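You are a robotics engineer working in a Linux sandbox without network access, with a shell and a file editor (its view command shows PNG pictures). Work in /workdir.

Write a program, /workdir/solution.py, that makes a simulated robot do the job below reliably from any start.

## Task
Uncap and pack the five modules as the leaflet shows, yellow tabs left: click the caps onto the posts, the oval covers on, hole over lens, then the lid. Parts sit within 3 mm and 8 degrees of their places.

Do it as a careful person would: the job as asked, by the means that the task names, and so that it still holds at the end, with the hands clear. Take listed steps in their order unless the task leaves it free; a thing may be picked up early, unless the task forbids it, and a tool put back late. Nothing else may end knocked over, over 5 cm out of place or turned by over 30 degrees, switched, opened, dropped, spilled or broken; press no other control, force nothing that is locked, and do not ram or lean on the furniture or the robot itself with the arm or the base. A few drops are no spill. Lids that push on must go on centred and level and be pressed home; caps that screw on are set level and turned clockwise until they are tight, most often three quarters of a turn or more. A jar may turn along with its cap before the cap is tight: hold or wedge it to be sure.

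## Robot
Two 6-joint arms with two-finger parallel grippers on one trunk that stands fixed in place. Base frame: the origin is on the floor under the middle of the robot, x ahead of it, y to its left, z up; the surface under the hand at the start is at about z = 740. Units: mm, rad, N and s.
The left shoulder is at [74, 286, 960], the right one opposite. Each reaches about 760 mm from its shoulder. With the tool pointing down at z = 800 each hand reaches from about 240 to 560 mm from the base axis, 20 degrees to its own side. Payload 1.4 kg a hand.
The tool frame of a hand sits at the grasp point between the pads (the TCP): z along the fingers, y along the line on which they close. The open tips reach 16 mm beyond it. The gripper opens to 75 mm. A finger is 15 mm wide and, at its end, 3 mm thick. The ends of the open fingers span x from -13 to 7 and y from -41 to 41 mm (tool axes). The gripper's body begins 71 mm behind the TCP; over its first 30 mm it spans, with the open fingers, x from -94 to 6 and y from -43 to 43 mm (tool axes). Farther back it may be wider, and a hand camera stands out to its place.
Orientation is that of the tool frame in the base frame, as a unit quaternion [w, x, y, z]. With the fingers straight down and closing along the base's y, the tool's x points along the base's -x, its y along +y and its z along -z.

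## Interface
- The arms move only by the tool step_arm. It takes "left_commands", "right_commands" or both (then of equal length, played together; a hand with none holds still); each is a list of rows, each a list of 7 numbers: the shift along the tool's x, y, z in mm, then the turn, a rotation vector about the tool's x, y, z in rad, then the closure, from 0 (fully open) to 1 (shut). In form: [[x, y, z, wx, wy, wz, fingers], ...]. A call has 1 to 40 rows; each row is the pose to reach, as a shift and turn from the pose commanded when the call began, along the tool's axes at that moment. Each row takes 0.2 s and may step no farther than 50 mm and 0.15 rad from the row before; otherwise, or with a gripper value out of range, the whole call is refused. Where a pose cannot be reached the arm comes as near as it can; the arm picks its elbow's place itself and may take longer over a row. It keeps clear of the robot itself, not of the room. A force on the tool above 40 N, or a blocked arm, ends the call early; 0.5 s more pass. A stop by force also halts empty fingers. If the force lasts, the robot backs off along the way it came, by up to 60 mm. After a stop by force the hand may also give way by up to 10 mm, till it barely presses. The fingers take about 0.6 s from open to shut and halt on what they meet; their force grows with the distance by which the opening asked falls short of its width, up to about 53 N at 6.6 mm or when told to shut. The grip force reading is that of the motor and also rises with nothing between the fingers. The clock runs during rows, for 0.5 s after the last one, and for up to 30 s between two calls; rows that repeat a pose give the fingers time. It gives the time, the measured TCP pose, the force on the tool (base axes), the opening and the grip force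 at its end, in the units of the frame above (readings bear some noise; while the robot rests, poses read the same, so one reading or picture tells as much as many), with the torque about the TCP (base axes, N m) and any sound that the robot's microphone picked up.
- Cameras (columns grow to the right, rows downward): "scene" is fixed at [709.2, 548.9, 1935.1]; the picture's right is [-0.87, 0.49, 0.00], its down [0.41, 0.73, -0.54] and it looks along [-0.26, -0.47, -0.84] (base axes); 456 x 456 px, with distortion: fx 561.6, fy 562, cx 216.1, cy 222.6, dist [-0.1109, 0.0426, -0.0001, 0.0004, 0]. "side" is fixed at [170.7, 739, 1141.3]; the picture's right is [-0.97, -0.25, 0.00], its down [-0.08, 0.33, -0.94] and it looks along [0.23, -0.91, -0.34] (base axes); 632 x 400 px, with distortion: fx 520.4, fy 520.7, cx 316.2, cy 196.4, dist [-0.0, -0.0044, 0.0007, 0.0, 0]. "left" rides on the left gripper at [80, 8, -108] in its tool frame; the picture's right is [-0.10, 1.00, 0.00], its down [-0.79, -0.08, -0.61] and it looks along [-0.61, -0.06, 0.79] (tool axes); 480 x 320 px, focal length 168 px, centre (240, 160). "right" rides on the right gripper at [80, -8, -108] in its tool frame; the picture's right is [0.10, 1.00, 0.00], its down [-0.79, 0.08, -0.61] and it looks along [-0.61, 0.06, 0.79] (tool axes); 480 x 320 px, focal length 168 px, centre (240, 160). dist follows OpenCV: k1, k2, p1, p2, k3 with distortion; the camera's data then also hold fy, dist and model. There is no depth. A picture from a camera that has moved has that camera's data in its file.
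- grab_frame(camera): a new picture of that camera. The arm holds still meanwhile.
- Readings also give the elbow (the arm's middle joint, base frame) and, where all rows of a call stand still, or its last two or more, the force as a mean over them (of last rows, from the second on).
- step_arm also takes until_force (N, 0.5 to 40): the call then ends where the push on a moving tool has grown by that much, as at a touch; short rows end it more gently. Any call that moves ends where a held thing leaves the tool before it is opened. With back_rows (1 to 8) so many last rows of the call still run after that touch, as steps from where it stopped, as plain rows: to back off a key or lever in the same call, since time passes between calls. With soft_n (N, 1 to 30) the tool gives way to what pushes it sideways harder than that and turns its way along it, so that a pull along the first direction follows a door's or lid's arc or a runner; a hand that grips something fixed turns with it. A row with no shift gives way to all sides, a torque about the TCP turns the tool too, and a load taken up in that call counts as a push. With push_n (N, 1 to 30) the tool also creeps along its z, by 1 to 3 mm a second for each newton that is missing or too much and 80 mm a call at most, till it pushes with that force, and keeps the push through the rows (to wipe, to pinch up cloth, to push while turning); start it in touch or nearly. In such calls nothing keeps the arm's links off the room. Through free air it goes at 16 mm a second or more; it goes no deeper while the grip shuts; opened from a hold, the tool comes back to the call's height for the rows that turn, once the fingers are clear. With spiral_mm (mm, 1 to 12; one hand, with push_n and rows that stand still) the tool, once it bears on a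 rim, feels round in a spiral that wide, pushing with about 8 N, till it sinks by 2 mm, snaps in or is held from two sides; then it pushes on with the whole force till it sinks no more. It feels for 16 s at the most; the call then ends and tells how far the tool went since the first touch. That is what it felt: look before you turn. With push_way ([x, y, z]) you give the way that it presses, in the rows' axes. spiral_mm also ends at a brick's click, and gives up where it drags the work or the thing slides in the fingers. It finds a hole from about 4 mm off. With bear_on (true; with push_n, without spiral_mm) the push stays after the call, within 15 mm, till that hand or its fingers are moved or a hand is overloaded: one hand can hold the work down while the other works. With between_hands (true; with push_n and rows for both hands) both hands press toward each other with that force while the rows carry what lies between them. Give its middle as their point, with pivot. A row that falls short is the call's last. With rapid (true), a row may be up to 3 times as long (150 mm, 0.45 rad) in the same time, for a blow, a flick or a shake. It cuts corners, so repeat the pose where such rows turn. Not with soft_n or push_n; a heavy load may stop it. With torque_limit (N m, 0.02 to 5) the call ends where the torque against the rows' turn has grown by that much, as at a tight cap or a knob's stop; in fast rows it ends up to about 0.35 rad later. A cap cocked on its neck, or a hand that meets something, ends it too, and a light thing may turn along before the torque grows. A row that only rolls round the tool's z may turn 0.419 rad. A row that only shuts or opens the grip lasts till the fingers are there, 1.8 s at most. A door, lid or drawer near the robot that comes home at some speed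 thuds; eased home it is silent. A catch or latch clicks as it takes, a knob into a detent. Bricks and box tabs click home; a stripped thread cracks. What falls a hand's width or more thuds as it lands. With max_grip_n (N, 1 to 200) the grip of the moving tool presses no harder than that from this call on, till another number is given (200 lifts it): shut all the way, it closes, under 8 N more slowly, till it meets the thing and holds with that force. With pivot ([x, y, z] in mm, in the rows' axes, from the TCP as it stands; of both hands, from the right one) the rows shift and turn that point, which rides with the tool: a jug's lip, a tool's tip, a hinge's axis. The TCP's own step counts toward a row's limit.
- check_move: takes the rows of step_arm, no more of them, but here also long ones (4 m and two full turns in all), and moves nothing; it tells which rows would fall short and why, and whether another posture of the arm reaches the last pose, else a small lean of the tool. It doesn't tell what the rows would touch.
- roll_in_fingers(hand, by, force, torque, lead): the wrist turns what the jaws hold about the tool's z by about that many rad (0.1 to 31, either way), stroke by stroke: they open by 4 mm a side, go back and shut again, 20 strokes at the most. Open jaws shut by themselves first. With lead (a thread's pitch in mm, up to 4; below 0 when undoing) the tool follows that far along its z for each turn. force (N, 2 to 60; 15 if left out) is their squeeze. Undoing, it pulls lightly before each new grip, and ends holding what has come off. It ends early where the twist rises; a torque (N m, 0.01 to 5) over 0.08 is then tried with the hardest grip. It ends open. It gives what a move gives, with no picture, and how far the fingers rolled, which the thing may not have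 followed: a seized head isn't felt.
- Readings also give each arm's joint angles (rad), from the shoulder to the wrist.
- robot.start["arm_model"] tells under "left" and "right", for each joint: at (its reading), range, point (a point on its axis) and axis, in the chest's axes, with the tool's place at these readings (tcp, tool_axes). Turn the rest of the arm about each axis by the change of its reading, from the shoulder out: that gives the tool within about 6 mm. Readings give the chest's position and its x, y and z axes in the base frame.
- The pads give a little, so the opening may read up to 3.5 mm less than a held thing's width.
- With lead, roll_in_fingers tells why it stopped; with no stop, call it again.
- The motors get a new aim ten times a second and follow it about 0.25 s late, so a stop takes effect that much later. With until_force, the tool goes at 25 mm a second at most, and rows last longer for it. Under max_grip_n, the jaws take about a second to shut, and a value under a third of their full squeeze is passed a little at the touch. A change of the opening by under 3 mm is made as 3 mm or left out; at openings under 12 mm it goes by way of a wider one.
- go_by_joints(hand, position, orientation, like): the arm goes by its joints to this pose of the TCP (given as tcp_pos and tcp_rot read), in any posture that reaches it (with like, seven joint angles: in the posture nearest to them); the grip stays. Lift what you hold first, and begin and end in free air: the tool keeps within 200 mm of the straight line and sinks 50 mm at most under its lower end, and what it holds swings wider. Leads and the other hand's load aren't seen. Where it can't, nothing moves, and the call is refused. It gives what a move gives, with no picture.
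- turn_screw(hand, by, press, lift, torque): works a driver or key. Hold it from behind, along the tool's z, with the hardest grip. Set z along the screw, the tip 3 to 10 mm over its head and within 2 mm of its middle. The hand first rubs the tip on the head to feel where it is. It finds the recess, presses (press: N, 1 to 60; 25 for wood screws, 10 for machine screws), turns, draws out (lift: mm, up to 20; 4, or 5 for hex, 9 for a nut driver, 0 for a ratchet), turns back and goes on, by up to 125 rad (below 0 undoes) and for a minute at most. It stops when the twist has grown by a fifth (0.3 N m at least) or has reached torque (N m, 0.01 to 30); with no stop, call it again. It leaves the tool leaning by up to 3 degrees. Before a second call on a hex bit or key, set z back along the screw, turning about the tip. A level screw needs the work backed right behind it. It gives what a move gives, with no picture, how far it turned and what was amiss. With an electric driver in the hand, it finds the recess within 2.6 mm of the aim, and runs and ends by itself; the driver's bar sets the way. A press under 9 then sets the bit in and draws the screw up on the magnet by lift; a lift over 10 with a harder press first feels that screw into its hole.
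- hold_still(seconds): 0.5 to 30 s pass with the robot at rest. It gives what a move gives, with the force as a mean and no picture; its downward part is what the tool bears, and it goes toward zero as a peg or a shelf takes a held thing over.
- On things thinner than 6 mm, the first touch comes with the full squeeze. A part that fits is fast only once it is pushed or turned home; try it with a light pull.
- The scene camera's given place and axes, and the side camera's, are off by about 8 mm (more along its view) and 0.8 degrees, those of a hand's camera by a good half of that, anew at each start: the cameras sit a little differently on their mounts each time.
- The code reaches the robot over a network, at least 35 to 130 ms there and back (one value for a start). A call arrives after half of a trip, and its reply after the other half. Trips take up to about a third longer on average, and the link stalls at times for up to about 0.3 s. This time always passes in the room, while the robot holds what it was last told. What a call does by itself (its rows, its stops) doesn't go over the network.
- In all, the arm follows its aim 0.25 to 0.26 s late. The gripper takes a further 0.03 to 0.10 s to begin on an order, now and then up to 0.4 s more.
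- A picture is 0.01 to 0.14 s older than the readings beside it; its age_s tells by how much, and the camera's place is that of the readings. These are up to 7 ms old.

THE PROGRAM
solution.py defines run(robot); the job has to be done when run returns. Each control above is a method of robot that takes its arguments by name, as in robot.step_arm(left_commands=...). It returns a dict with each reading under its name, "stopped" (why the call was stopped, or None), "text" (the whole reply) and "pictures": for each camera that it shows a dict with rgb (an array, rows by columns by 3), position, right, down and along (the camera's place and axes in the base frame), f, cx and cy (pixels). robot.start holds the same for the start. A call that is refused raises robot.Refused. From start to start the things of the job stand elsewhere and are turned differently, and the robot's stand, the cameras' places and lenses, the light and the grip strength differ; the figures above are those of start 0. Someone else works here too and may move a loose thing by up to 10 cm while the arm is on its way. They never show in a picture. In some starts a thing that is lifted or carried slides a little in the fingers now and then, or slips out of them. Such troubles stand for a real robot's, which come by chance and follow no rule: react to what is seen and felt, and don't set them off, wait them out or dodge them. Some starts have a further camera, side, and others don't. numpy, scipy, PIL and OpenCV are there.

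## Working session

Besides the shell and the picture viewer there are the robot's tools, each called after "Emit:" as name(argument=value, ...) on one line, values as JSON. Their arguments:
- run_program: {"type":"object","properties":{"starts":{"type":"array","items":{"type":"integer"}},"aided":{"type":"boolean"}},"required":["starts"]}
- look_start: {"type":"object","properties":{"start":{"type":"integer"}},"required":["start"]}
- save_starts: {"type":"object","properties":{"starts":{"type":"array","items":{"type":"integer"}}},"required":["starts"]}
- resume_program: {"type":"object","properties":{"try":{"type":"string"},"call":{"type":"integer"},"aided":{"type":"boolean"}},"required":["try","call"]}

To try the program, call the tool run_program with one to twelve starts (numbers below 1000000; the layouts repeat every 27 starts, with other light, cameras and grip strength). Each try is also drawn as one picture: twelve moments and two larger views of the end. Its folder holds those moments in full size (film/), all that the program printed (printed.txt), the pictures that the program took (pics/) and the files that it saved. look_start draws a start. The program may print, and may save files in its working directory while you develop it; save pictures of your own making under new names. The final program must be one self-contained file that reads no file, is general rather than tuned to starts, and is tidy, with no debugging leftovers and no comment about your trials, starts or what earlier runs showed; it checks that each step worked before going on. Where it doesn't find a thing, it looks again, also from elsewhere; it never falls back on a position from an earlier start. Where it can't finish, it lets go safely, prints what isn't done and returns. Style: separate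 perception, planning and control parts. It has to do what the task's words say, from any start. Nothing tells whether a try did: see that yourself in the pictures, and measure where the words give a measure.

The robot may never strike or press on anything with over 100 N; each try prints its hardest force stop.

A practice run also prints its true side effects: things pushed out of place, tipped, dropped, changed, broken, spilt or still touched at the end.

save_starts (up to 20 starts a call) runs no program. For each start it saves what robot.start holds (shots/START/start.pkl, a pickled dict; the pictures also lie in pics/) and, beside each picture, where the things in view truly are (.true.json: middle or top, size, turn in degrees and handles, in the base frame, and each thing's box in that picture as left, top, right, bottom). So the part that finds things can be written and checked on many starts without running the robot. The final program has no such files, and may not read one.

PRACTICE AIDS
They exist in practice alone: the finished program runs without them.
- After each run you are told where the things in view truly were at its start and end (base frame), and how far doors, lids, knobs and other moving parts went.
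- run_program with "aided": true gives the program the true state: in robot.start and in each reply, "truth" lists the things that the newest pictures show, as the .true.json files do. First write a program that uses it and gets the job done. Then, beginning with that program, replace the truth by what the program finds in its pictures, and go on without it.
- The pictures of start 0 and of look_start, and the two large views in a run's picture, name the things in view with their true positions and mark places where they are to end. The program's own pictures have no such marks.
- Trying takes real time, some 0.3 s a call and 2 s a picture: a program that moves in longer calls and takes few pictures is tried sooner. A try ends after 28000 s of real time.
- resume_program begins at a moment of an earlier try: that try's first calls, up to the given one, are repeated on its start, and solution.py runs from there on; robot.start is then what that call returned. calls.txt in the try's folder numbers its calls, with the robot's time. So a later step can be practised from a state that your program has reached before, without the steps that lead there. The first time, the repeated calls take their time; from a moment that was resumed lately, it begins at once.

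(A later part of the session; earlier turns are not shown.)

```bash
cd /workdir && wc -l src/*.py && cat mk.sh && cat src/a_geometry.py src/b_shapes.py
```

```text
   188 src/a_geometry.py
   277 src/b_shapes.py
   317 src/c_vision.py
   211 src/d_scene.py
   321 src/e_plan.py
   296 src/f_arm.py
   250 src/g_skills.py
   138 src/h_job.py
    51 src/z_dev.py
  2049 total
#!/bin/bash
cat src/[a-y]_*.py src/z_dev.py "$@" > solution.py
"""Uncap five camera modules and pack them in a blister, as the leaflet shows.

The file has five parts: geometry, the shapes of the things, perception, planning and
control. Lengths are in mm and angles in rad; a pose is a 4 x 4 matrix in the base frame.
"""
import itertools

import cv2
import numpy as np
from scipy.spatial.transform import Rotation

# ======================================================================================
# Geometry
# ======================================================================================

DEG = np.pi / 180
UP = np.array([0.0, 0.0, 1.0])
FINGERS_DOWN = np.diag([-1.0, 1.0, -1.0])


def skew(v):
    v = np.asarray(v, float)
    m = np.zeros(v.shape[:-1] + (3, 3))
    m[..., 2, 1], m[..., 0, 2], m[..., 1, 0] = v[..., 0], v[..., 1], v[..., 2]
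    return m - np.swapaxes(m, -1, -2)


def rotation(vector):
    """Rotation matrices of one or many rotation vectors."""
    vector = np.asarray(vector, float)
    angle = np.linalg.norm(vector, axis=-1)[..., None, None]
    k = skew(vector)
    return np.eye(3) + np.sinc(angle / np.pi) * k + 0.5 * np.sinc(angle / (2 * np.pi)) ** 2 * k @ k


def rotation_vector(matrix):
    return Rotation.from_matrix(matrix).as_rotvec()


def pose(position=(0.0, 0.0, 0.0), axes=None):
    position = np.asarray(position, float)
    axes = np.eye(3) if axes is None else np.asarray(axes, float)
    result = np.zeros(np.broadcast_shapes(position.shape[:-1], axes.shape[:-2]) + (4, 4))
    result[..., :3, :3], result[..., :3, 3], result[..., 3, 3] = axes, position, 1.0
    return result


def flat_pose(x, y, z, yaw=0.0):
    return pose([x, y, z], rotation([0.0, 0.0, yaw]))


def inverse(frame):
    axes = np.swapaxes(frame[..., :3, :3], -1, -2)
    return pose(-(axes @ frame[..., :3, 3:])[..., 0], axes)


def apply(frame, points):
    return np.asarray(points, float) @ np.swapaxes(frame[..., :3, :3], -1, -2) + (
        frame[..., None, :3, 3] if frame.ndim > 2 else frame[:3, 3])


def step_pose(step):
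    """The pose of a step: a shift and a rotation vector."""
    step = np.asarray(step, float)
    return pose(step[..., :3], rotation(step[..., 3:]))


def pose_step(frame):
    return np.concatenate([frame[..., :3, 3], rotation_vector(frame[..., :3, :3])], axis=-1)


def shifted(frame, shift):
    result = frame.copy()
    result[..., :3, 3] += shift
    return result


def raised(frame, height):
    return shifted(frame, height * UP)


def between(a, b, share):
    """Poses on the straight way from a to b."""
    share = np.asarray(share, float)[..., None]
    turn = rotation_vector(a[:3, :3].T @ b[:3, :3])
    return pose(a[:3, 3] + share * (b[:3, 3] - a[:3, 3]), a[:3, :3] @ rotation(share * turn))


def yaw_of(frame):
    return np.arctan2(frame[1, 0] - frame[0, 1], frame[0, 0] + frame[1, 1])


def tilt_of(frame):
    return np.arccos(np.clip(frame[2, 2], -1, 1))


def wrap(angle, period=2 * np.pi):
    return (angle + period / 2) % period - period / 2


def nearest_rotation(matrix):
    u, _, v = np.linalg.svd(np.asarray(matrix, float))
    return u @ v


def tool_axes(yaw=0.0, lean=0.0):
    """Fingers down, turned by yaw, and leaning so that the tips point away from the camera."""
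    return rotation([0.0, 0.0, yaw]) @ rotation([0.0, -lean, 0.0]) @ FINGERS_DOWN


class Chain:
    """The kinematics of one arm; all methods take one posture or an array of them."""

    JOINTS = [0, 1, 3, 4, 5, 6]
    SHOULDER = (20.0, 40.9)                     # from the foot: outward and up
    UPPER, FORE, KNUCKLE = 264.0, 252.26, 73.9  # lengths of the links
    STRAIGHT = 0.2401                           # the reading of a straight elbow
    WRIST = (-44.05, 0.0, -166.4)               # where the last two axes cross, in the tool frame

    def __init__(self, start, side):
        model = start["arm_model"][side]
        chest = pose(start["chest position"], nearest_rotation(np.transpose(start["chest axes"])))
        self.home = np.array(model["at"])[self.JOINTS]
        self.low, self.high = np.array(model["range"])[self.JOINTS].T
        self.points = apply(chest, np.array(model["point"])[self.JOINTS])
        axes = np.array(model["axis"])[self.JOINTS] @ chest[:3, :3].T
        self.axes = axes / np.linalg.norm(axes, axis=1, keepdims=True)
        self.tool = chest @ pose(model["tcp"], nearest_rotation(np.transpose(model["tool_axes"])))
        self.base = self.points[0]
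        self.mirror = 1 if side == "left" else -1

    def frames(self, q):
        """The tool's pose, and the joints' points and axes."""
        turns = rotation((np.asarray(q, float) - self.home)[..., None] * self.axes)
        links = pose(self.points - (turns @ self.points[..., None])[..., 0], turns)
        moved, points, axes = links[..., 0, :, :], [], []
        for j in range(6):
            if j:
                moved = moved @ links[..., j, :, :]
            points.append(moved[..., :3, :3] @ self.points[j] + moved[..., :3, 3])
            axes.append(moved[..., :3, :3] @ self.axes[j])
        return moved @ self.tool, np.stack(points, -2), np.stack(axes, -2)

    def forward(self, q):
        return self.frames(q)[0]

    def jacobian(self, q):
        tool, points, axes = self.frames(q)
        sweep = np.cross(axes, tool[..., None, :3, 3] - points)
        return tool, np.swapaxes(np.concatenate([sweep, axes], -1), -1, -2)

    def posture(self, goal):
        """Joint angles for the goal in closed form, and by how much the arm is too short."""
        wrist = apply(goal, [self.WRIST])[..., 0, :] - self.base
        azimuth = np.arctan2(wrist[..., 1], wrist[..., 0])
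        axes = rotation(-azimuth[..., None] * UP) @ goal[..., :3, :3]
        pitch = np.arctan2(axes[..., 0, 2], axes[..., 2, 2]) % (2 * np.pi)
        sway = np.arcsin(np.clip(axes[..., 1, 2], -1, 1))
        out = np.hypot(wrist[..., 0], wrist[..., 1]) - self.SHOULDER[0] - self.KNUCKLE * np.sin(pitch)
        up = wrist[..., 2] - self.SHOULDER[1] - self.KNUCKLE * np.cos(pitch)
        stretch = np.hypot(out, up)
        bend = np.arccos(np.clip((stretch ** 2 - self.UPPER ** 2 - self.FORE ** 2) / (2 * self.UPPER * self.FORE), -1, 1))
        lift = np.arctan2(out, up) - np.arctan2(self.FORE * np.sin(bend), self.UPPER + self.FORE * np.cos(bend))
        elbow = bend + self.STRAIGHT
        unrolled = rotation((pitch - np.pi)[..., None] * [0, 1, 0]) @ rotation(sway[..., None] * [1, 0, 0]) @ FINGERS_DOWN
        rolled = np.swapaxes(unrolled, -1, -2) @ axes
        roll = np.arctan2(-rolled[..., 1, 0], rolled[..., 0, 0])
        q = np.stack([-self.mirror * azimuth, lift, elbow, pitch - lift - elbow,
                      np.pi / 2 + self.mirror * sway, self.mirror * roll], -1)
        return q, np.maximum(stretch - self.UPPER - self.FORE, 0)

    def solve(self, goal):
        """Exact joint angles for the goal, and by how much the arm is too short."""
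        q, short = self.posture(goal)
        scale = np.array([1, 1, 1, 200, 200, 200.0])
        for _ in range(2):
            tool, jacobian = self.jacobian(q)
            turn = rotation_vector(goal[..., :3, :3] @ np.swapaxes(tool[..., :3, :3], -1, -2))
            error = np.concatenate([goal[..., :3, 3] - tool[..., :3, 3], turn], -1) * scale
            weighted = np.swapaxes(jacobian * scale[:, None], -1, -2)
            normal = weighted @ np.swapaxes(weighted, -1, -2) + 25.0 * np.eye(6)
            q = q + np.linalg.solve(normal, weighted @ error[..., None])[..., 0] * (short == 0)[..., None]
        return q, short

    def margin(self, q):
        """How far the posture is from the joints' stops and from a straight elbow."""
        low = np.where(np.arange(6) == 2, self.STRAIGHT + 0.15, self.low)
        return np.minimum(q - low, self.high - q).min(-1)


# ======================================================================================
# Shapes of the things, each in its own frame with z = 0 at its foot
# ======================================================================================

GREY, BLUE, VALUE, RED, GOLD = range(5)       # the picture channel in which an outline shows best
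DARK, BRIGHT, EITHER = 1, -1, 0       # how the inside of an outline compares with the outside


def rounded_box(half_x, half_y, radius, spacing, centre=(0.0, 0.0)):
    """Points and outward normals, anticlockwise round a box with round corners."""
    points, normals = [], []
    for k in range(4):
        turn = rotation([0, 0, k * np.pi / 2])[:2, :2]
        a, b = ((half_x, half_y), (half_y, half_x))[k % 2]
        count = int(round(2 * (b - radius) / spacing))
        for y in (b - radius) * ((2 * np.arange(count) + 1) / max(count, 1) - 1):
            points.append(turn @ [a, y])
            normals.append(turn[:, 0])
        count = int(round(radius * np.pi / 2 / spacing))
        for angle in (np.arange(count) + 0.5) / max(count, 1) * np.pi / 2:
            normal = np.array([np.cos(angle), np.sin(angle)])
            points.append(turn @ ([a - radius, b - radius] + radius * normal))
            normals.append(turn @ normal)
    return np.array(points) + centre, np.array(normals)


def circle(radius, spacing, centre=(0.0, 0.0)):
    return rounded_box(radius, radius, radius, spacing, centre)


def polygon(corners, spacing):
    points, normals = [], []
    for a, b in zip(np.array(corners), np.roll(corners, -1, axis=0)):
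        length = np.linalg.norm(b - a)
        count = max(1, int(round(length / spacing)))
        points += [a + (b - a) * (k + 0.5) / count for k in range(count)]
        normals += [np.array([b[1] - a[1], a[0] - b[0]]) / length] * count
    return np.array(points), np.array(normals)


def stack(line, rings):
    """The points of a closed line at several heights; rings are pairs of inset and height."""
    xy, normals = line
    return np.array([np.column_stack([xy - inset * normals, np.full(len(xy), height)]) for inset, height in rings])


def box_corners(low, high):
    return np.array(list(itertools.product(*zip(low, high))), float)


class Part:
    """Anything that shows edges: edges(eye) gives their points, tangents, channels and polarities."""

    channel, polarity = VALUE, DARK

    def edges(self, eye):
        points, tangents = self.outline(eye)
        return points, tangents, np.full(len(points), self.channel), np.full(len(points), self.polarity)


class Rim(Part):
    """The outline of a low prism, seen from above; with far_side, only that of its top."""

    def __init__(self, line, low, high, channel, polarity, far_side=False):
        (self.xy, self.normal), self.low, self.high = line, low, high
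        self.channel, self.polarity, self.far_side = channel, polarity, far_side
        self.corners = stack(line, [(0, low), (0, high)]).reshape(-1, 3)

    def outline(self, eye):
        far = ((self.xy - eye[:2]) * self.normal).sum(1) > 0
        points = np.column_stack([self.xy, np.where(far, self.high, self.low)])
        keep = far | (not self.far_side)
        return points[keep], np.cross(UP, np.column_stack([self.normal, 0 * far]))[keep]


class Mark(Rim):
    """A flat outline, which shows only on the side that it faces."""

    def __init__(self, line, height, channel, polarity, facing=1):
        super().__init__(line, height, height, channel, polarity)
        self.facing = facing

    def outline(self, eye):
        points, tangents = super().outline(eye)
        keep = self.facing * (eye[2] - self.high) > 0.25 * np.linalg.norm(points - eye, axis=1)
        return points[keep], self.facing * tangents[keep]


class Solid(Part):
    """A convex body; its outline is the hull of its corners as seen from the eye."""

    def __init__(self, corners, count=44, channel=VALUE, polarity=DARK):
        self.corners, self.count = np.reshape(corners, (-1, 3)), count
        self.channel, self.polarity = channel, polarity

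    def flatten(self, eye, points):
        ahead = self.corners.mean(0) - eye
        right = np.cross(ahead, [0.31, 0.53, 0.79])
        axes = np.array([right, np.cross(right, ahead), ahead])
        local = (points - eye) @ (axes / np.linalg.norm(axes, axis=1, keepdims=True)).T
        return (np.linalg.norm(ahead) * local[:, :2] / np.maximum(local[:, 2:], 5.0)).astype(np.float32)

    def outline(self, eye):
        flat = self.flatten(eye, self.corners)
        order = cv2.convexHull(flat, returnPoints=False)[:, 0]
        order = np.r_[order, order[0]]
        way = np.r_[0, np.cumsum(np.linalg.norm(np.diff(flat[order], axis=0), axis=1))]
        places = np.interp((np.arange(self.count) + 0.5) / self.count * way[-1], way, np.arange(len(way)))
        a, b = self.corners[order[places.astype(int)]], self.corners[order[places.astype(int) + 1]]
        return a + (b - a) * (places % 1)[:, None], (b - a) / np.linalg.norm(b - a, axis=1, keepdims=True)

    def overlaps(self, eye, points, margin=0.8):
        hull = cv2.convexHull(self.flatten(eye, self.corners))
        return np.array([cv2.pointPolygonTest(hull, (float(x), float(y)), True) > -margin
                         for x, y in self.flatten(eye, points)], bool)


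class Shape:
    """Parts that belong together; of several solids, only the common outline counts."""

    def __init__(self, *parts):
        self.parts = parts
        self.corners = np.vstack([part.corners for part in parts])

    def edges(self, eye):
        solids = [part for part in self.parts if isinstance(part, Solid)]
        found = []
        for part in self.parts:
            edges = part.edges(eye)
            for other in solids if part in solids else ():
                if other is not part:
                    free = ~other.overlaps(eye, edges[0])
                    edges = [values[free] for values in edges]
            found.append(edges)
        return [np.concatenate(values) for values in zip(*found)]


class Placed:
    """A shape at a pose within another frame."""

    def __init__(self, shape, frame):
        self.shape, self.frame = shape, frame
        self.corners = apply(frame, shape.corners)

    def edges(self, eye):
        points, tangents, channel, polarity = self.shape.edges(apply(inverse(self.frame), eye))
        return apply(self.frame, points), tangents @ self.frame[:3, :3].T, channel, polarity


class Fingers(Part):
    """The outline of both fingers in the tool frame, as the hand's own camera sees it."""

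    OUTER = np.column_stack([np.full(11, 6.0),
                             [1.99, 3.64, 5.01, 6.43, 7.54, 9.93, 12.47, 14.97, 17.06, 19.15, 20.83],
                             [16.6, 10.1, 2.1, -5.9, -11.9, -17.9, -23.9, -29.9, -34.9, -39.9, -43.9]])
    INNER = np.array([(2.12, -0.39, 16.1), (-9.08, -0.12, 10.1), (-17.67, 0.23, 2.1), (-24.58, 0.59, -5.9),
                      (-32.8, 1.04, -15.9), (-40.98, 1.49, -25.9)])
    TIP = np.array([5.0, 1.2, 16.2])

    def __init__(self, width):
        self.width = width

    def outline(self, eye):
        points, tangents = [], []
        for side in (-1, 1):
            for line, sense in ((self.OUTER, -side), (self.INNER, side)):
                line = (line + [0, self.width / 2, 0]) * [1, side, 1]
                for a, b in zip(line[:-1], line[1:]):
                    points += [a + (b - a) * (k + 0.5) / 4 for k in range(4)]
                    tangents += [sense * (b - a) / np.linalg.norm(b - a)] * 4
            points.append((self.TIP + [0, self.width / 2, 0]) * [1, side, 1])
            tangents.append([0.0, -1.0, 0.0])
        return np.array(points), np.array(tangents)


def gripper_hulls(width):
    """Convex pieces of the gripper, in the tool frame, for a given opening."""
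    tip = [(6.6, 0, 16), (6.6, 2, 16), (-7, 0, 16), (-7, 2, 16)]
    middle = [(6.6, 0, -13), (6.6, 7.2, -13), (-28, 0, -13), (-28, 4, -13)]
    root = [(6.6, 0, -70), (6.6, 23, -70), (6.6, 22, -48), (-94, 0, -66), (-94, 12, -70), (-52, 0, -45)]
    hulls = [(np.array(piece, float) + [0, width / 2, 0]) * [1, side, 1]
             for side in (-1, 1) for piece in (tip + middle, middle + root)]
    half = max(45.0, width / 2 + 23)
    return hulls + [box_corners((-94, -half, -100), (6.6, half, -63))]


class Block:
    """An upright box with round corners, as an obstacle."""

    def __init__(self, frame, half_x, half_y, height, radius=0.0):
        self.centre = frame @ pose([0, 0, height / 2])
        self.half, self.radius = np.array([half_x, half_y, height / 2]), radius

    def distance(self, points):
        beyond = np.abs((points - self.centre[:3, 3]) @ self.centre[:3, :3]) - self.half
        flat = beyond[..., :2] + self.radius
        sideways = np.linalg.norm(np.maximum(flat, 0), axis=-1) + np.minimum(flat.max(-1), 0) - self.radius
        upward = beyond[..., 2]
        return np.hypot(np.maximum(sideways, 0), np.maximum(upward, 0)) + np.minimum(np.maximum(sideways, upward), 0)


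class Kind:
    """A sort of thing: how it looks, how big it is, and where and how hard it is gripped."""

    def __init__(self, name, shape, size, height, period, low, squeeze, waist=None, steepest=46):
        self.name, self.shape, self.height = name, shape, height
        self.size = size                # half length, half width and corner radius of its footprint
        self.waist = waist or size      # the same where the pads take it
        self.period = period            # the turn after which it looks the same, 0 if it is round
        self.low = low                  # the height of the finger tips' lowest corner
        self.squeeze = squeeze
        self.steepest = steepest * DEG  # how far the fingers may lean
        self.long = size[0] > 50
        self.oval = self.waist[0] < self.waist[1]

    def width(self, grips):
        """Its width between the pads, for poses of the tool in its frame."""
        above, below = (2 * (np.abs(grips[..., :2, 1]) @ [half_x - radius, half_y - radius] + radius)
                        for half_x, half_y, radius in (self.waist, self.size))
        return np.where(grips[..., 2, 2] < 0, above, below)

    def askew(self, grips):
        """The angle by which an oval thing turns between the pads, till its flat sides lie against them."""
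        return self.oval * (grips[..., 2, 2] < 0) * wrap(np.arctan2(grips[..., 1, 1], grips[..., 0, 1]), np.pi)

    def squared(self, grips):
        return pose(axes=rotation(-self.askew(grips)[..., None] * UP)) @ grips


TABLE_Z = 740.0
TURN = 2 * np.pi
UPSIDE_DOWN = pose(axes=rotation([0, np.pi, 0]))

PLATE_TOP, POST_PITCH, POCKET_PITCH = 10.0, 45.0, 33.6
NEST = flat_pose(-75.0, 0, PLATE_TOP, np.pi / 2)
POSTS = [pose([0, POST_PITCH * k, PLATE_TOP]) for k in range(-2, 3)]
POST_HEIGHT, CAP_ON_POST, CAP_ON_MODULE = 17.9, 11.7, 11.0
POCKET_FLOOR, COVER_ON_MODULE, LID_ON_BLISTER = 1.0, 11.5, 6.0
BRACKET_CORNERS = np.array([(-22.5, 71), (-17.62, 71), (-17.62, 85.02), (17.62, 85.02),
                            (17.62, 71), (22.5, 71), (22.5, 89.9), (-22.5, 89.9)])
BRACKETS = Shape(*[Rim(polygon(side * BRACKET_CORNERS + NEST[:2, 3], 5.0), PLATE_TOP, PLATE_TOP + 5, GREY, DARK)
                   for side in (-1, 1)])
PLATE_RIM = Rim(rounded_box(67.64, 118.62, 0, 12.0, (-41.25, 0)), 0, PLATE_TOP, GREY, BRIGHT, far_side=True)
POST = Solid(stack(circle(12.62, 1.6), [(4.1, 17.85), (1.88, 15.6), (0, 9.1), (0, 0)]), 30, BLUE)
BARE_PLATE = Shape(PLATE_RIM, BRACKETS, *[Placed(POST, frame) for frame in POSTS])

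CAP_BODY = stack(circle(12.29, 1.6), [(2.54, 10.6), (0.23, 6.4), (0, 5.0), (0, 0)])
CAP_DISC = Mark(circle(6.79, 2.0), 10.6, GREY, BRIGHT)
MODULE_BASE = stack(circle(12.5, 1.6), [(1.1, 10.5), (0, 7.8), (0, 0)])
MODULE_HEAD = Solid(stack(rounded_box(6.66, 10.3, 6.66, 1.6), [(0, 19.75), (0, 9)]))
CONTACTS = Mark(rounded_box(5.65, 3.08, 0, 1.4), 0, GOLD, BRIGHT, facing=-1)
TAB = np.array([-13.2, 0, 4.0])
COVER_BODY = Solid(stack(rounded_box(8.55, 12.55, 8.55, 1.6), [(1.0, 10.3), (0, 8.8), (0, 0)]))
COVER_RING = Mark(circle(4.41, 1.4, (0, -1.45)), 10.3, GREY, BRIGHT)
FLANGE = Mark(rounded_box(89.3, 21.95, 0, 6.0), 12, GREY, BRIGHT)
POCKETS = [flat_pose(POCKET_PITCH * k, 0, POCKET_FLOOR, np.pi) for k in range(-2, 3)]
POCKET_RIMS = [Mark(rounded_box(14.8, 14.8, 8.2, 4.0, frame[:2, 3]), 12, GREY, DARK) for frame in POCKETS]

ROUND = (12.4, 12.4, 12.4)
CAP = Kind("cap", Shape(Solid(CAP_BODY), CAP_DISC), ROUND, 10.6, 0, 1.0, 35, steepest=31)
CAPPED = Kind("capped module",
              Shape(Solid([CAP_BODY[0] + CAP_ON_MODULE * UP, CAP_BODY[1] + CAP_ON_MODULE * UP, MODULE_BASE[-1]]),
                    Placed(CAP_DISC, pose(CAP_ON_MODULE * UP))), ROUND, 21.6, 0, 11.5, 35, steepest=31)
MODULE = Kind("module", Shape(Solid(MODULE_BASE), MODULE_HEAD), ROUND, 19.75, TURN, 12.0, 20, waist=(7.0, 10.6, 7.0))
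COVER = Kind("cover", Shape(COVER_BODY, COVER_RING), (8.55, 12.55, 8.55), 10.3, TURN, 2.0, 25)
OVERTURNED_COVER = Kind("overturned cover", Placed(COVER.shape, pose([0, 0, 10.3]) @ UPSIDE_DOWN),
                        COVER.size, 10.3, np.pi, 4.0, 20)
BLISTER = Kind("blister", Shape(FLANGE, *POCKET_RIMS), (89.3, 21.95, 0.0), 12.0, np.pi, 5.5, 15, steepest=36)
LID = Kind("lid", Mark(rounded_box(91.2, 23.6, 0, 4.0), 19.5, GREY, BRIGHT), (92.0, 24.3, 0.0), 19.5, np.pi, 5.0, 20,
           steepest=36)

TRAY_SIZES, TRAY_RIM, TRAY_FLOOR, TRAY_HEIGHT = [(119.5, 109.5), (119.5, 69.5)], 10.5, 8.0, 13.0
LEAFLET_HALF, LEAFLET_SLANT = 211.5, 303.0
LEAFLET_FACE = pose(axes=rotation([0, -60 * DEG, 0])) @ pose([LEAFLET_SLANT / 2, 0, 0])
LEAFLET = Placed(Mark(rounded_box(LEAFLET_SLANT / 2, LEAFLET_HALF, 0, 18.0), 0, GREY, BRIGHT), LEAFLET_FACE)
```

```bash
cd /workdir && cat src/c_vision.py
```

```text
# ======================================================================================
# Perception: pictures, and fitting shapes to them
# ======================================================================================

GAMMA = 2.2


def shade(light):
    """The picture's value for an amount of light."""
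    return 255 * np.maximum(light, 0) ** (1 / GAMMA)


def sample(image, uv):
    """The image's values at any array of pixel positions."""
    flat = np.asarray(uv, np.float32).reshape(-1, 2)
    padded = np.zeros((-(-len(flat) // 1024) * 1024, 2), np.float32)
    padded[:len(flat)] = flat
    if not len(flat):
        return np.zeros(np.shape(uv)[:-1] + image.shape[2:], image.dtype)
    values = cv2.remap(image, padded.reshape(-1, 1024, 2), None, cv2.INTER_CUBIC, borderMode=cv2.BORDER_REPLICATE)
    return values.reshape((-1,) + image.shape[2:])[:len(flat)].reshape(np.shape(uv)[:-1] + image.shape[2:])


def picture_pose(picture):
    return pose(picture["position"], nearest_rotation(np.transpose([picture[k] for k in ("right", "down", "along")])))


class Shot:
    """A picture without distortion, the pose of its camera, and the pixels that are hidden."""

    def __init__(self, picture, camera=None):
        self.camera = picture_pose(picture) if camera is None else camera
        self.focal = np.array([picture["f"], picture.get("fy", picture["f"])])
        self.centre = np.array([picture["cx"], picture["cy"]]) - 0.5
        rgb = np.ascontiguousarray(picture["rgb"], np.uint8)
        if "dist" in picture:
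            matrix = np.array([[self.focal[0], 0, self.centre[0]], [0, self.focal[1], self.centre[1]], [0, 0, 1]])
            rgb = cv2.undistort(rgb, matrix, np.array(picture["dist"], float))
        self.rgb = rgb.astype(np.float32)
        light = (self.rgb / 255) ** GAMMA
        self.channels = [light.mean(2), light[..., 2].copy(), light.max(2), light[..., 0] - light[..., 1],
                         light[..., 1] - light[..., 2] + 0.005]
        self.hidden = np.zeros(rgb.shape[:2], np.uint8)
        self.blurred = {}

    def smooth(self, channel, blur):
        if (channel, blur) not in self.blurred:
            self.blurred[channel, blur] = cv2.GaussianBlur(np.log(shade(self.channels[channel]) + 15), (0, 0), blur)
        return self.blurred[channel, blur]

    @property
    def eye(self):
        return self.camera[:3, 3]

    def pixels(self, local):
        return local[..., :2] / np.maximum(local[..., 2:], 0.1) * self.focal + self.centre

    def project(self, points):
        return self.pixels(apply(inverse(self.camera), points))

    def on_plane(self, uv, height):
        local = (np.asarray(uv, float) - self.centre) / self.focal
        rays = np.concatenate([local, np.ones(local.shape[:-1] + (1,))], -1) @ self.camera[:3, :3].T
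        return self.eye + rays * (height - self.eye[2]) / np.minimum(rays[..., 2:], -1e-3)

    def masked(self, hulls, margin=2):
        """The same shot with these convex bodies hidden as well."""
        shot = Shot.__new__(Shot)
        shot.__dict__.update(self.__dict__)
        mask = np.zeros_like(self.hidden)
        for hull in hulls:
            local = apply(inverse(self.camera), hull)
            if local[:, 2].max() > 5:
                uv = np.round(np.clip(self.pixels(local), -4000, 4000)).astype(np.int32)
                cv2.fillConvexPoly(mask, cv2.convexHull(uv), 1)
        if margin:
            mask = cv2.dilate(mask, cv2.getStructuringElement(cv2.MORPH_ELLIPSE, (2 * margin + 1,) * 2))
        shot.hidden = self.hidden | mask
        return shot

    def sees(self, uv):
        ij = np.round(uv).astype(int)
        size = np.array(self.hidden.shape[::-1])
        inside = ((ij >= 3) & (ij < size - 3)).all(-1)
        ij = np.clip(ij, 0, size - 1)
        return inside & (self.hidden[ij[..., 1], ij[..., 0]] == 0)

    def share_seen(self, shape, frame):
        points = shape.edges(apply(inverse(frame), self.eye))[0]
        return self.sees(self.project(apply(frame, points))).sum() / max(len(points), 1)

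    def edge_pixels(self, frame, points, tangents):
        """Where edges of a thing at this pose (or these poses) lie, and their outward normals."""
        relative = inverse(self.camera) @ frame
        local = apply(relative, points)
        normal = np.cross(local, tangents @ np.swapaxes(relative[..., :3, :3], -1, -2))[..., :2]
        return self.pixels(local), normal / (np.linalg.norm(normal, axis=-1, keepdims=True) + 1e-9), local


def find_edges(image, uv, normals, reach, polarity):
    """The offset and the height of the clearest step in brightness along each normal."""
    offsets = np.arange(-reach - 1, reach + 1.01, 0.5)
    lines = uv[:, None] + offsets[:, None] * normals[:, None]
    sideways = (normals[:, ::-1] * [1, -1])[:, None]
    profile = sample(image, np.stack([lines - sideways, lines, lines + sideways])).mean(0)
    slope, offsets = profile[:, 2:] - profile[:, :-2], offsets[1:-1]
    slope = np.where(polarity[:, None] == EITHER, np.abs(slope), slope * polarity[:, None])
    height = np.abs(shade(profile[:, 2:]) - shade(profile[:, :-2])) * (slope > 0)
    peak = np.zeros(slope.shape, bool)
    peak[:, 1:-1] = (slope[:, 1:-1] >= slope[:, :-2]) & (slope[:, 1:-1] > slope[:, 2:])
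    merit = np.where(peak, height, 0) * np.exp(-0.5 * (offsets / reach) ** 2)
    k, rows = merit.argmax(1).clip(1, len(offsets) - 2), np.arange(len(uv))
    before, best, after = slope[rows, k - 1], slope[rows, k], slope[rows, k + 1]
    found = merit.max(1) > 0
    offset = offsets[k] + 0.25 * (before - after) / np.minimum(before - 2 * best + after, -1e-12)
    return np.where(found, offset, 0), np.where(found, height[rows, k], 0)


def contrast(shot, shape, frames, blur=1.2, limit=0.4):
    """For each pose, how well the shape's edges lie on steps in brightness."""
    eye = apply(inverse(frames[len(frames) // 2]), shot.eye)
    points, tangents, channel, polarity = shape.edges(eye)
    uv, normals, _ = shot.edge_pixels(frames, points, tangents)
    steps = np.zeros(uv.shape[:2], np.float32)
    for k in np.unique(channel):
        image = shot.smooth(k, blur)
        here, stride = uv[:, channel == k], normals[:, channel == k] * 1.3 * blur
        steps[:, channel == k] = sample(image, here + stride) - sample(image, here - stride)
    steps = np.clip(np.where(polarity == EITHER, np.abs(steps), steps * polarity), -limit, limit)
    seen = shot.sees(uv)
    return (steps * seen).sum(1) / np.maximum(seen.sum(1), 0.5 * len(points) + 1)


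def best_pose(shot, shape, frames, **options):
    return frames[contrast(shot, shape, frames, **options).argmax()]


def search_near(shots, shape, frame, reach, turns=(0.0,), step=1.0, **options):
    """The best contrast of a shape that is shifted and turned on its floor, and its pose there."""
    shifts, found = pose(grid(span(reach, step), span(reach, step), [0])), []
    for turn in turns:
        frames = frame @ shifts @ flat_pose(0, 0, 0, turn)
        scores = np.mean([contrast(shot, shape, frames, **options) for shot in shots], axis=0)
        found.append((scores.max(), frames[scores.argmax()]))
    return max(found, key=lambda pair: pair[0])


def grid(*ranges):
    return np.stack(np.meshgrid(*ranges, indexing="ij"), -1).reshape(-1, len(ranges))


def span(half, step):
    count = int(round(half / step))
    return np.arange(-count, count + 1) * step


class Fit:
    """A shape's pose as found in a shot; information is about a step in the thing's own frame."""

    def __init__(self, frame, information, matched, visible):
        self.pose, self.information, self.matched = frame, information, matched
        self.share = matched / max(visible, 1)


def fit_shape(shot, shape, start, spread, expected=None, reaches=(4, 2.5, 1.5), faintest=5.0):
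    """Move a shape from the start pose onto the picture's edges.

    spread holds the standard deviations, or the covariance, of a step from the expected pose, in
    the thing's frame. A slight bloom of all bright areas over the dark ones is allowed for.
    """
    expected = start if expected is None else expected
    prior = np.diag(1 / np.square(spread)) if np.ndim(spread) == 1 else np.linalg.inv(spread)
    frame = start
    for reach in reaches:
        points, tangents, channel, polarity = shape.edges(apply(inverse(frame), shot.eye))
        uv, normals, _ = shot.edge_pixels(frame, points, tangents)
        seen = shot.sees(uv)
        offset, height = np.zeros(len(uv)), np.zeros(len(uv))
        for k in np.unique(channel[seen]):
            pick = seen & (channel == k)
            offset[pick], height[pick] = find_edges(shot.channels[k], uv[pick], normals[pick], reach, polarity[pick])
        target = uv + offset[:, None] * normals
        clear = (height > faintest) * np.minimum(1, height / (3 * faintest))
        for scale in np.array([0.6, 0.4, 0.3, 0.3]) * reach:
            relative = inverse(shot.camera) @ frame
            local = apply(relative, points)
            error = ((shot.pixels(local) - target) * normals).sum(1)
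            depth = np.maximum(local[:, 2:], 5.0)
            across = normals * shot.focal / depth
            pull = np.column_stack([across, -(across * local[:, :2] / depth).sum(1)]) @ relative[:3, :3]
            jacobian = np.hstack([pull, np.cross(points, pull)])
            weight = clear / (1 + (error / scale) ** 2) ** 2 / 0.4 ** 2
            bloom = weight * polarity / np.sqrt(weight @ polarity ** 2 + 0.15 ** -2)
            weighted = jacobian.T * weight - np.outer(jacobian.T @ bloom, bloom)
            information = weighted @ jacobian
            gradient = weighted @ error + prior @ pose_step(inverse(expected) @ frame)
            frame = frame @ step_pose(-np.linalg.solve(information + prior, gradient))
    return Fit(frame, information, int(((clear > 0) & (np.abs(error) < 0.7)).sum()), int(seen.sum()))


def find_mount(picture, tool):
    """The hand camera's true pose in the tool frame, from the outline of the open fingers."""
    nominal = inverse(tool) @ picture_pose(picture)
    shot = Shot(picture, np.eye(4))
    expected = inverse(nominal)
    fingers = Fingers(75.0)
    start = best_pose(shot, fingers, pose(grid(span(10, 2), span(10, 2), span(20, 4))) @ expected, blur=1.5)
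    fit = fit_shape(shot, fingers, start, [6, 6, 6, 0.006, 0.006, 0.006], expected, (4, 3, 2, 1.5))
    return inverse(fit.pose), fit.share


def blobs(mask, smallest):
    count, _, stats, centres = cv2.connectedComponentsWithStats(mask.astype(np.uint8))
    return [(centres[k], stats[k, 4]) for k in range(1, count) if stats[k, 4] >= smallest]


def yellowness(rgb):
    red, green, blue = np.moveaxis(rgb, -1, 0)
    return (np.minimum(red, 1.15 * green) - blue) / (red + 20)


def guess_plate(shots):
    """The plate's rough pose, from its row of five yellow posts, or None."""
    row = POST_PITCH * np.arange(-2, 3)
    best, best_score = None, 2.5
    for shot in shots:
        found = [shot.on_plane(uv, TABLE_Z + 17)[:2] for uv, _ in blobs(yellowness(shot.rgb) > 0.42, 15)]
        found = np.array([xy for xy in found if 200 < xy[0] < 750 and abs(xy[1]) < 450]).reshape(-1, 2)
        for a, b in itertools.permutations(found, 2):
            gaps = round(np.linalg.norm(b - a) / POST_PITCH)
            along = (b - a) / np.linalg.norm(b - a)
            if not 2 <= gaps <= 4 or along[1] < 0.7:
                continue
            posts = a + (row[:, None] - row[0]) * (b - a) / (gaps * POST_PITCH)
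            miss = np.linalg.norm(posts[:, None] - found, axis=2).min(1)
            score = np.exp(-(miss / 8) ** 2).sum() - abs(np.linalg.norm(b - a) / gaps - POST_PITCH) / 10
            if score > best_score:
                best, best_score = flat_pose(*posts[2], TABLE_Z, np.arctan2(-along[0], along[1])), score
    return best


def search_plate(shot, shape, expected):
    """The plate's pose in a shot whose camera may be off by several degrees."""
    frame = expected
    for turn, roll, depth, step, blur in ((0.26, 0.12, 0.0, 0.02, 2.5), (0.03, 0.06, 24.0, 0.01, 1.5)):
        steps = grid([0], [0], span(depth, 8.0), span(turn, step), span(turn, step), span(roll, 2 * step))
        frame = best_pose(shot, shape, shot.camera @ step_pose(steps) @ inverse(shot.camera) @ frame, blur=blur)
    return fit_shape(shot, shape, frame, [20, 20, 20, 0.1, 0.1, 0.1], reaches=(7, 5, 3, 2, 1.5))


class Map:
    """A grid on a level plane, onto which shots are laid."""

    CELL = 2.0

    def __init__(self, low, high, height):
        xs, ys = (np.arange(a, b, self.CELL) for a, b in zip(low, high))
        self.points = grid(xs, ys, [height]).reshape(len(xs), len(ys), 3)

    def lay(self, shot, image):
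        """The image's values on the grid, and where the shot has a fair view of it."""
        uv = shot.project(self.points)
        rays = shot.eye - self.points
        return sample(image, uv), shot.sees(uv) & (rays[..., 2] > 0.4 * np.linalg.norm(rays, axis=-1))

    def slopes(self, shots, channel, faint):
        """The direction of the sharp steps in brightness that the shots agree on."""
        total, count = 0.0, 0.5
        for shot in shots:
            image, seen = self.lay(shot, shot.smooth(channel, 0.5))
            image = cv2.GaussianBlur(image, (0, 0), 1.2)
            slope = np.stack(np.gradient(image), -1)
            broad = np.linalg.norm(cv2.GaussianBlur(slope, (0, 0), 4.0), axis=-1, keepdims=True)
            seen = cv2.erode(seen.astype(np.uint8), np.ones((5, 5)))[..., None]
            total = total + seen * slope / (np.linalg.norm(slope, axis=-1, keepdims=True) + broad + faint)
            count = count + seen
        return (total / count).astype(np.float32)

    def match(self, shots, half, channel, faint):
        """The best place for a bright rectangle, and how well its long sides and its ends show."""
        slopes = self.slopes(shots, channel, faint)
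        xy, normals = rounded_box(*half, 0, self.CELL)
        ends = np.abs(normals[:, 0]) > 0.5
        weights = np.where(ends, 0.4 / ends.sum(), 0.6 / (~ends).sum())
        size, found = int(np.hypot(*half) / self.CELL) + 2, []
        for yaw in np.arange(0, np.pi, 1.5 * DEG):
            turn = rotation(yaw * UP)[:2, :2]
            kernel = np.zeros((2 * size + 1, 2 * size + 1, 2), np.float32)
            cells = np.round(xy @ turn.T / self.CELL).astype(int) + size
            np.add.at(kernel, tuple(cells.T), -weights[:, None] * normals @ turn.T)
            score = sum(cv2.filter2D(slopes[..., k], -1, kernel[..., k], borderType=cv2.BORDER_CONSTANT) for k in (0, 1))
            x, y, _ = self.points.reshape(-1, 3)[score.argmax()]
            found.append((float(score.max()), x, y, yaw))
        score, x, y, yaw = max(found)
        return score, flat_pose(x, y, TABLE_Z, yaw)

    def dark_spots(self, shot):
        """The middles of dark patches of the size of a module or a cover."""
        image, seen = self.lay(shot, shade(shot.channels[VALUE]))
        around = cv2.medianBlur(np.clip(image, 0, 255).astype(np.uint8), 41)
        dark = cv2.morphologyEx((image < 0.68 * around).astype(np.uint8), cv2.MORPH_CLOSE, np.ones((3, 3)))
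        dark = cv2.morphologyEx(dark * seen, cv2.MORPH_OPEN, np.ones((3, 3)))
        return [self.points[int(round(row)), int(round(column))] for (column, row), area in blobs(dark, 25) if area < 420]


def tab_evidence(shot, frame):
    """Above zero if a module's yellow tab is where the pose has it, below zero if it is opposite."""
    evidence = 0.0
    for sense in (1, -1):
        points = apply(frame, (TAB + grid(span(1.5, 1.5), span(4.5, 1.5), span(3, 1.5))) * [sense, sense, 1])
        ray = shot.eye - points.mean(0)
        uv = shot.project(points)
        if -sense * frame[:3, 0] @ ray > -0.05 * np.linalg.norm(ray) and shot.sees(uv).mean() > 0.7:
            evidence += sense * np.clip(np.percentile(yellowness(sample(shot.rgb, uv)), 90) - 0.22, -0.1, 0.3)
    return evidence
```

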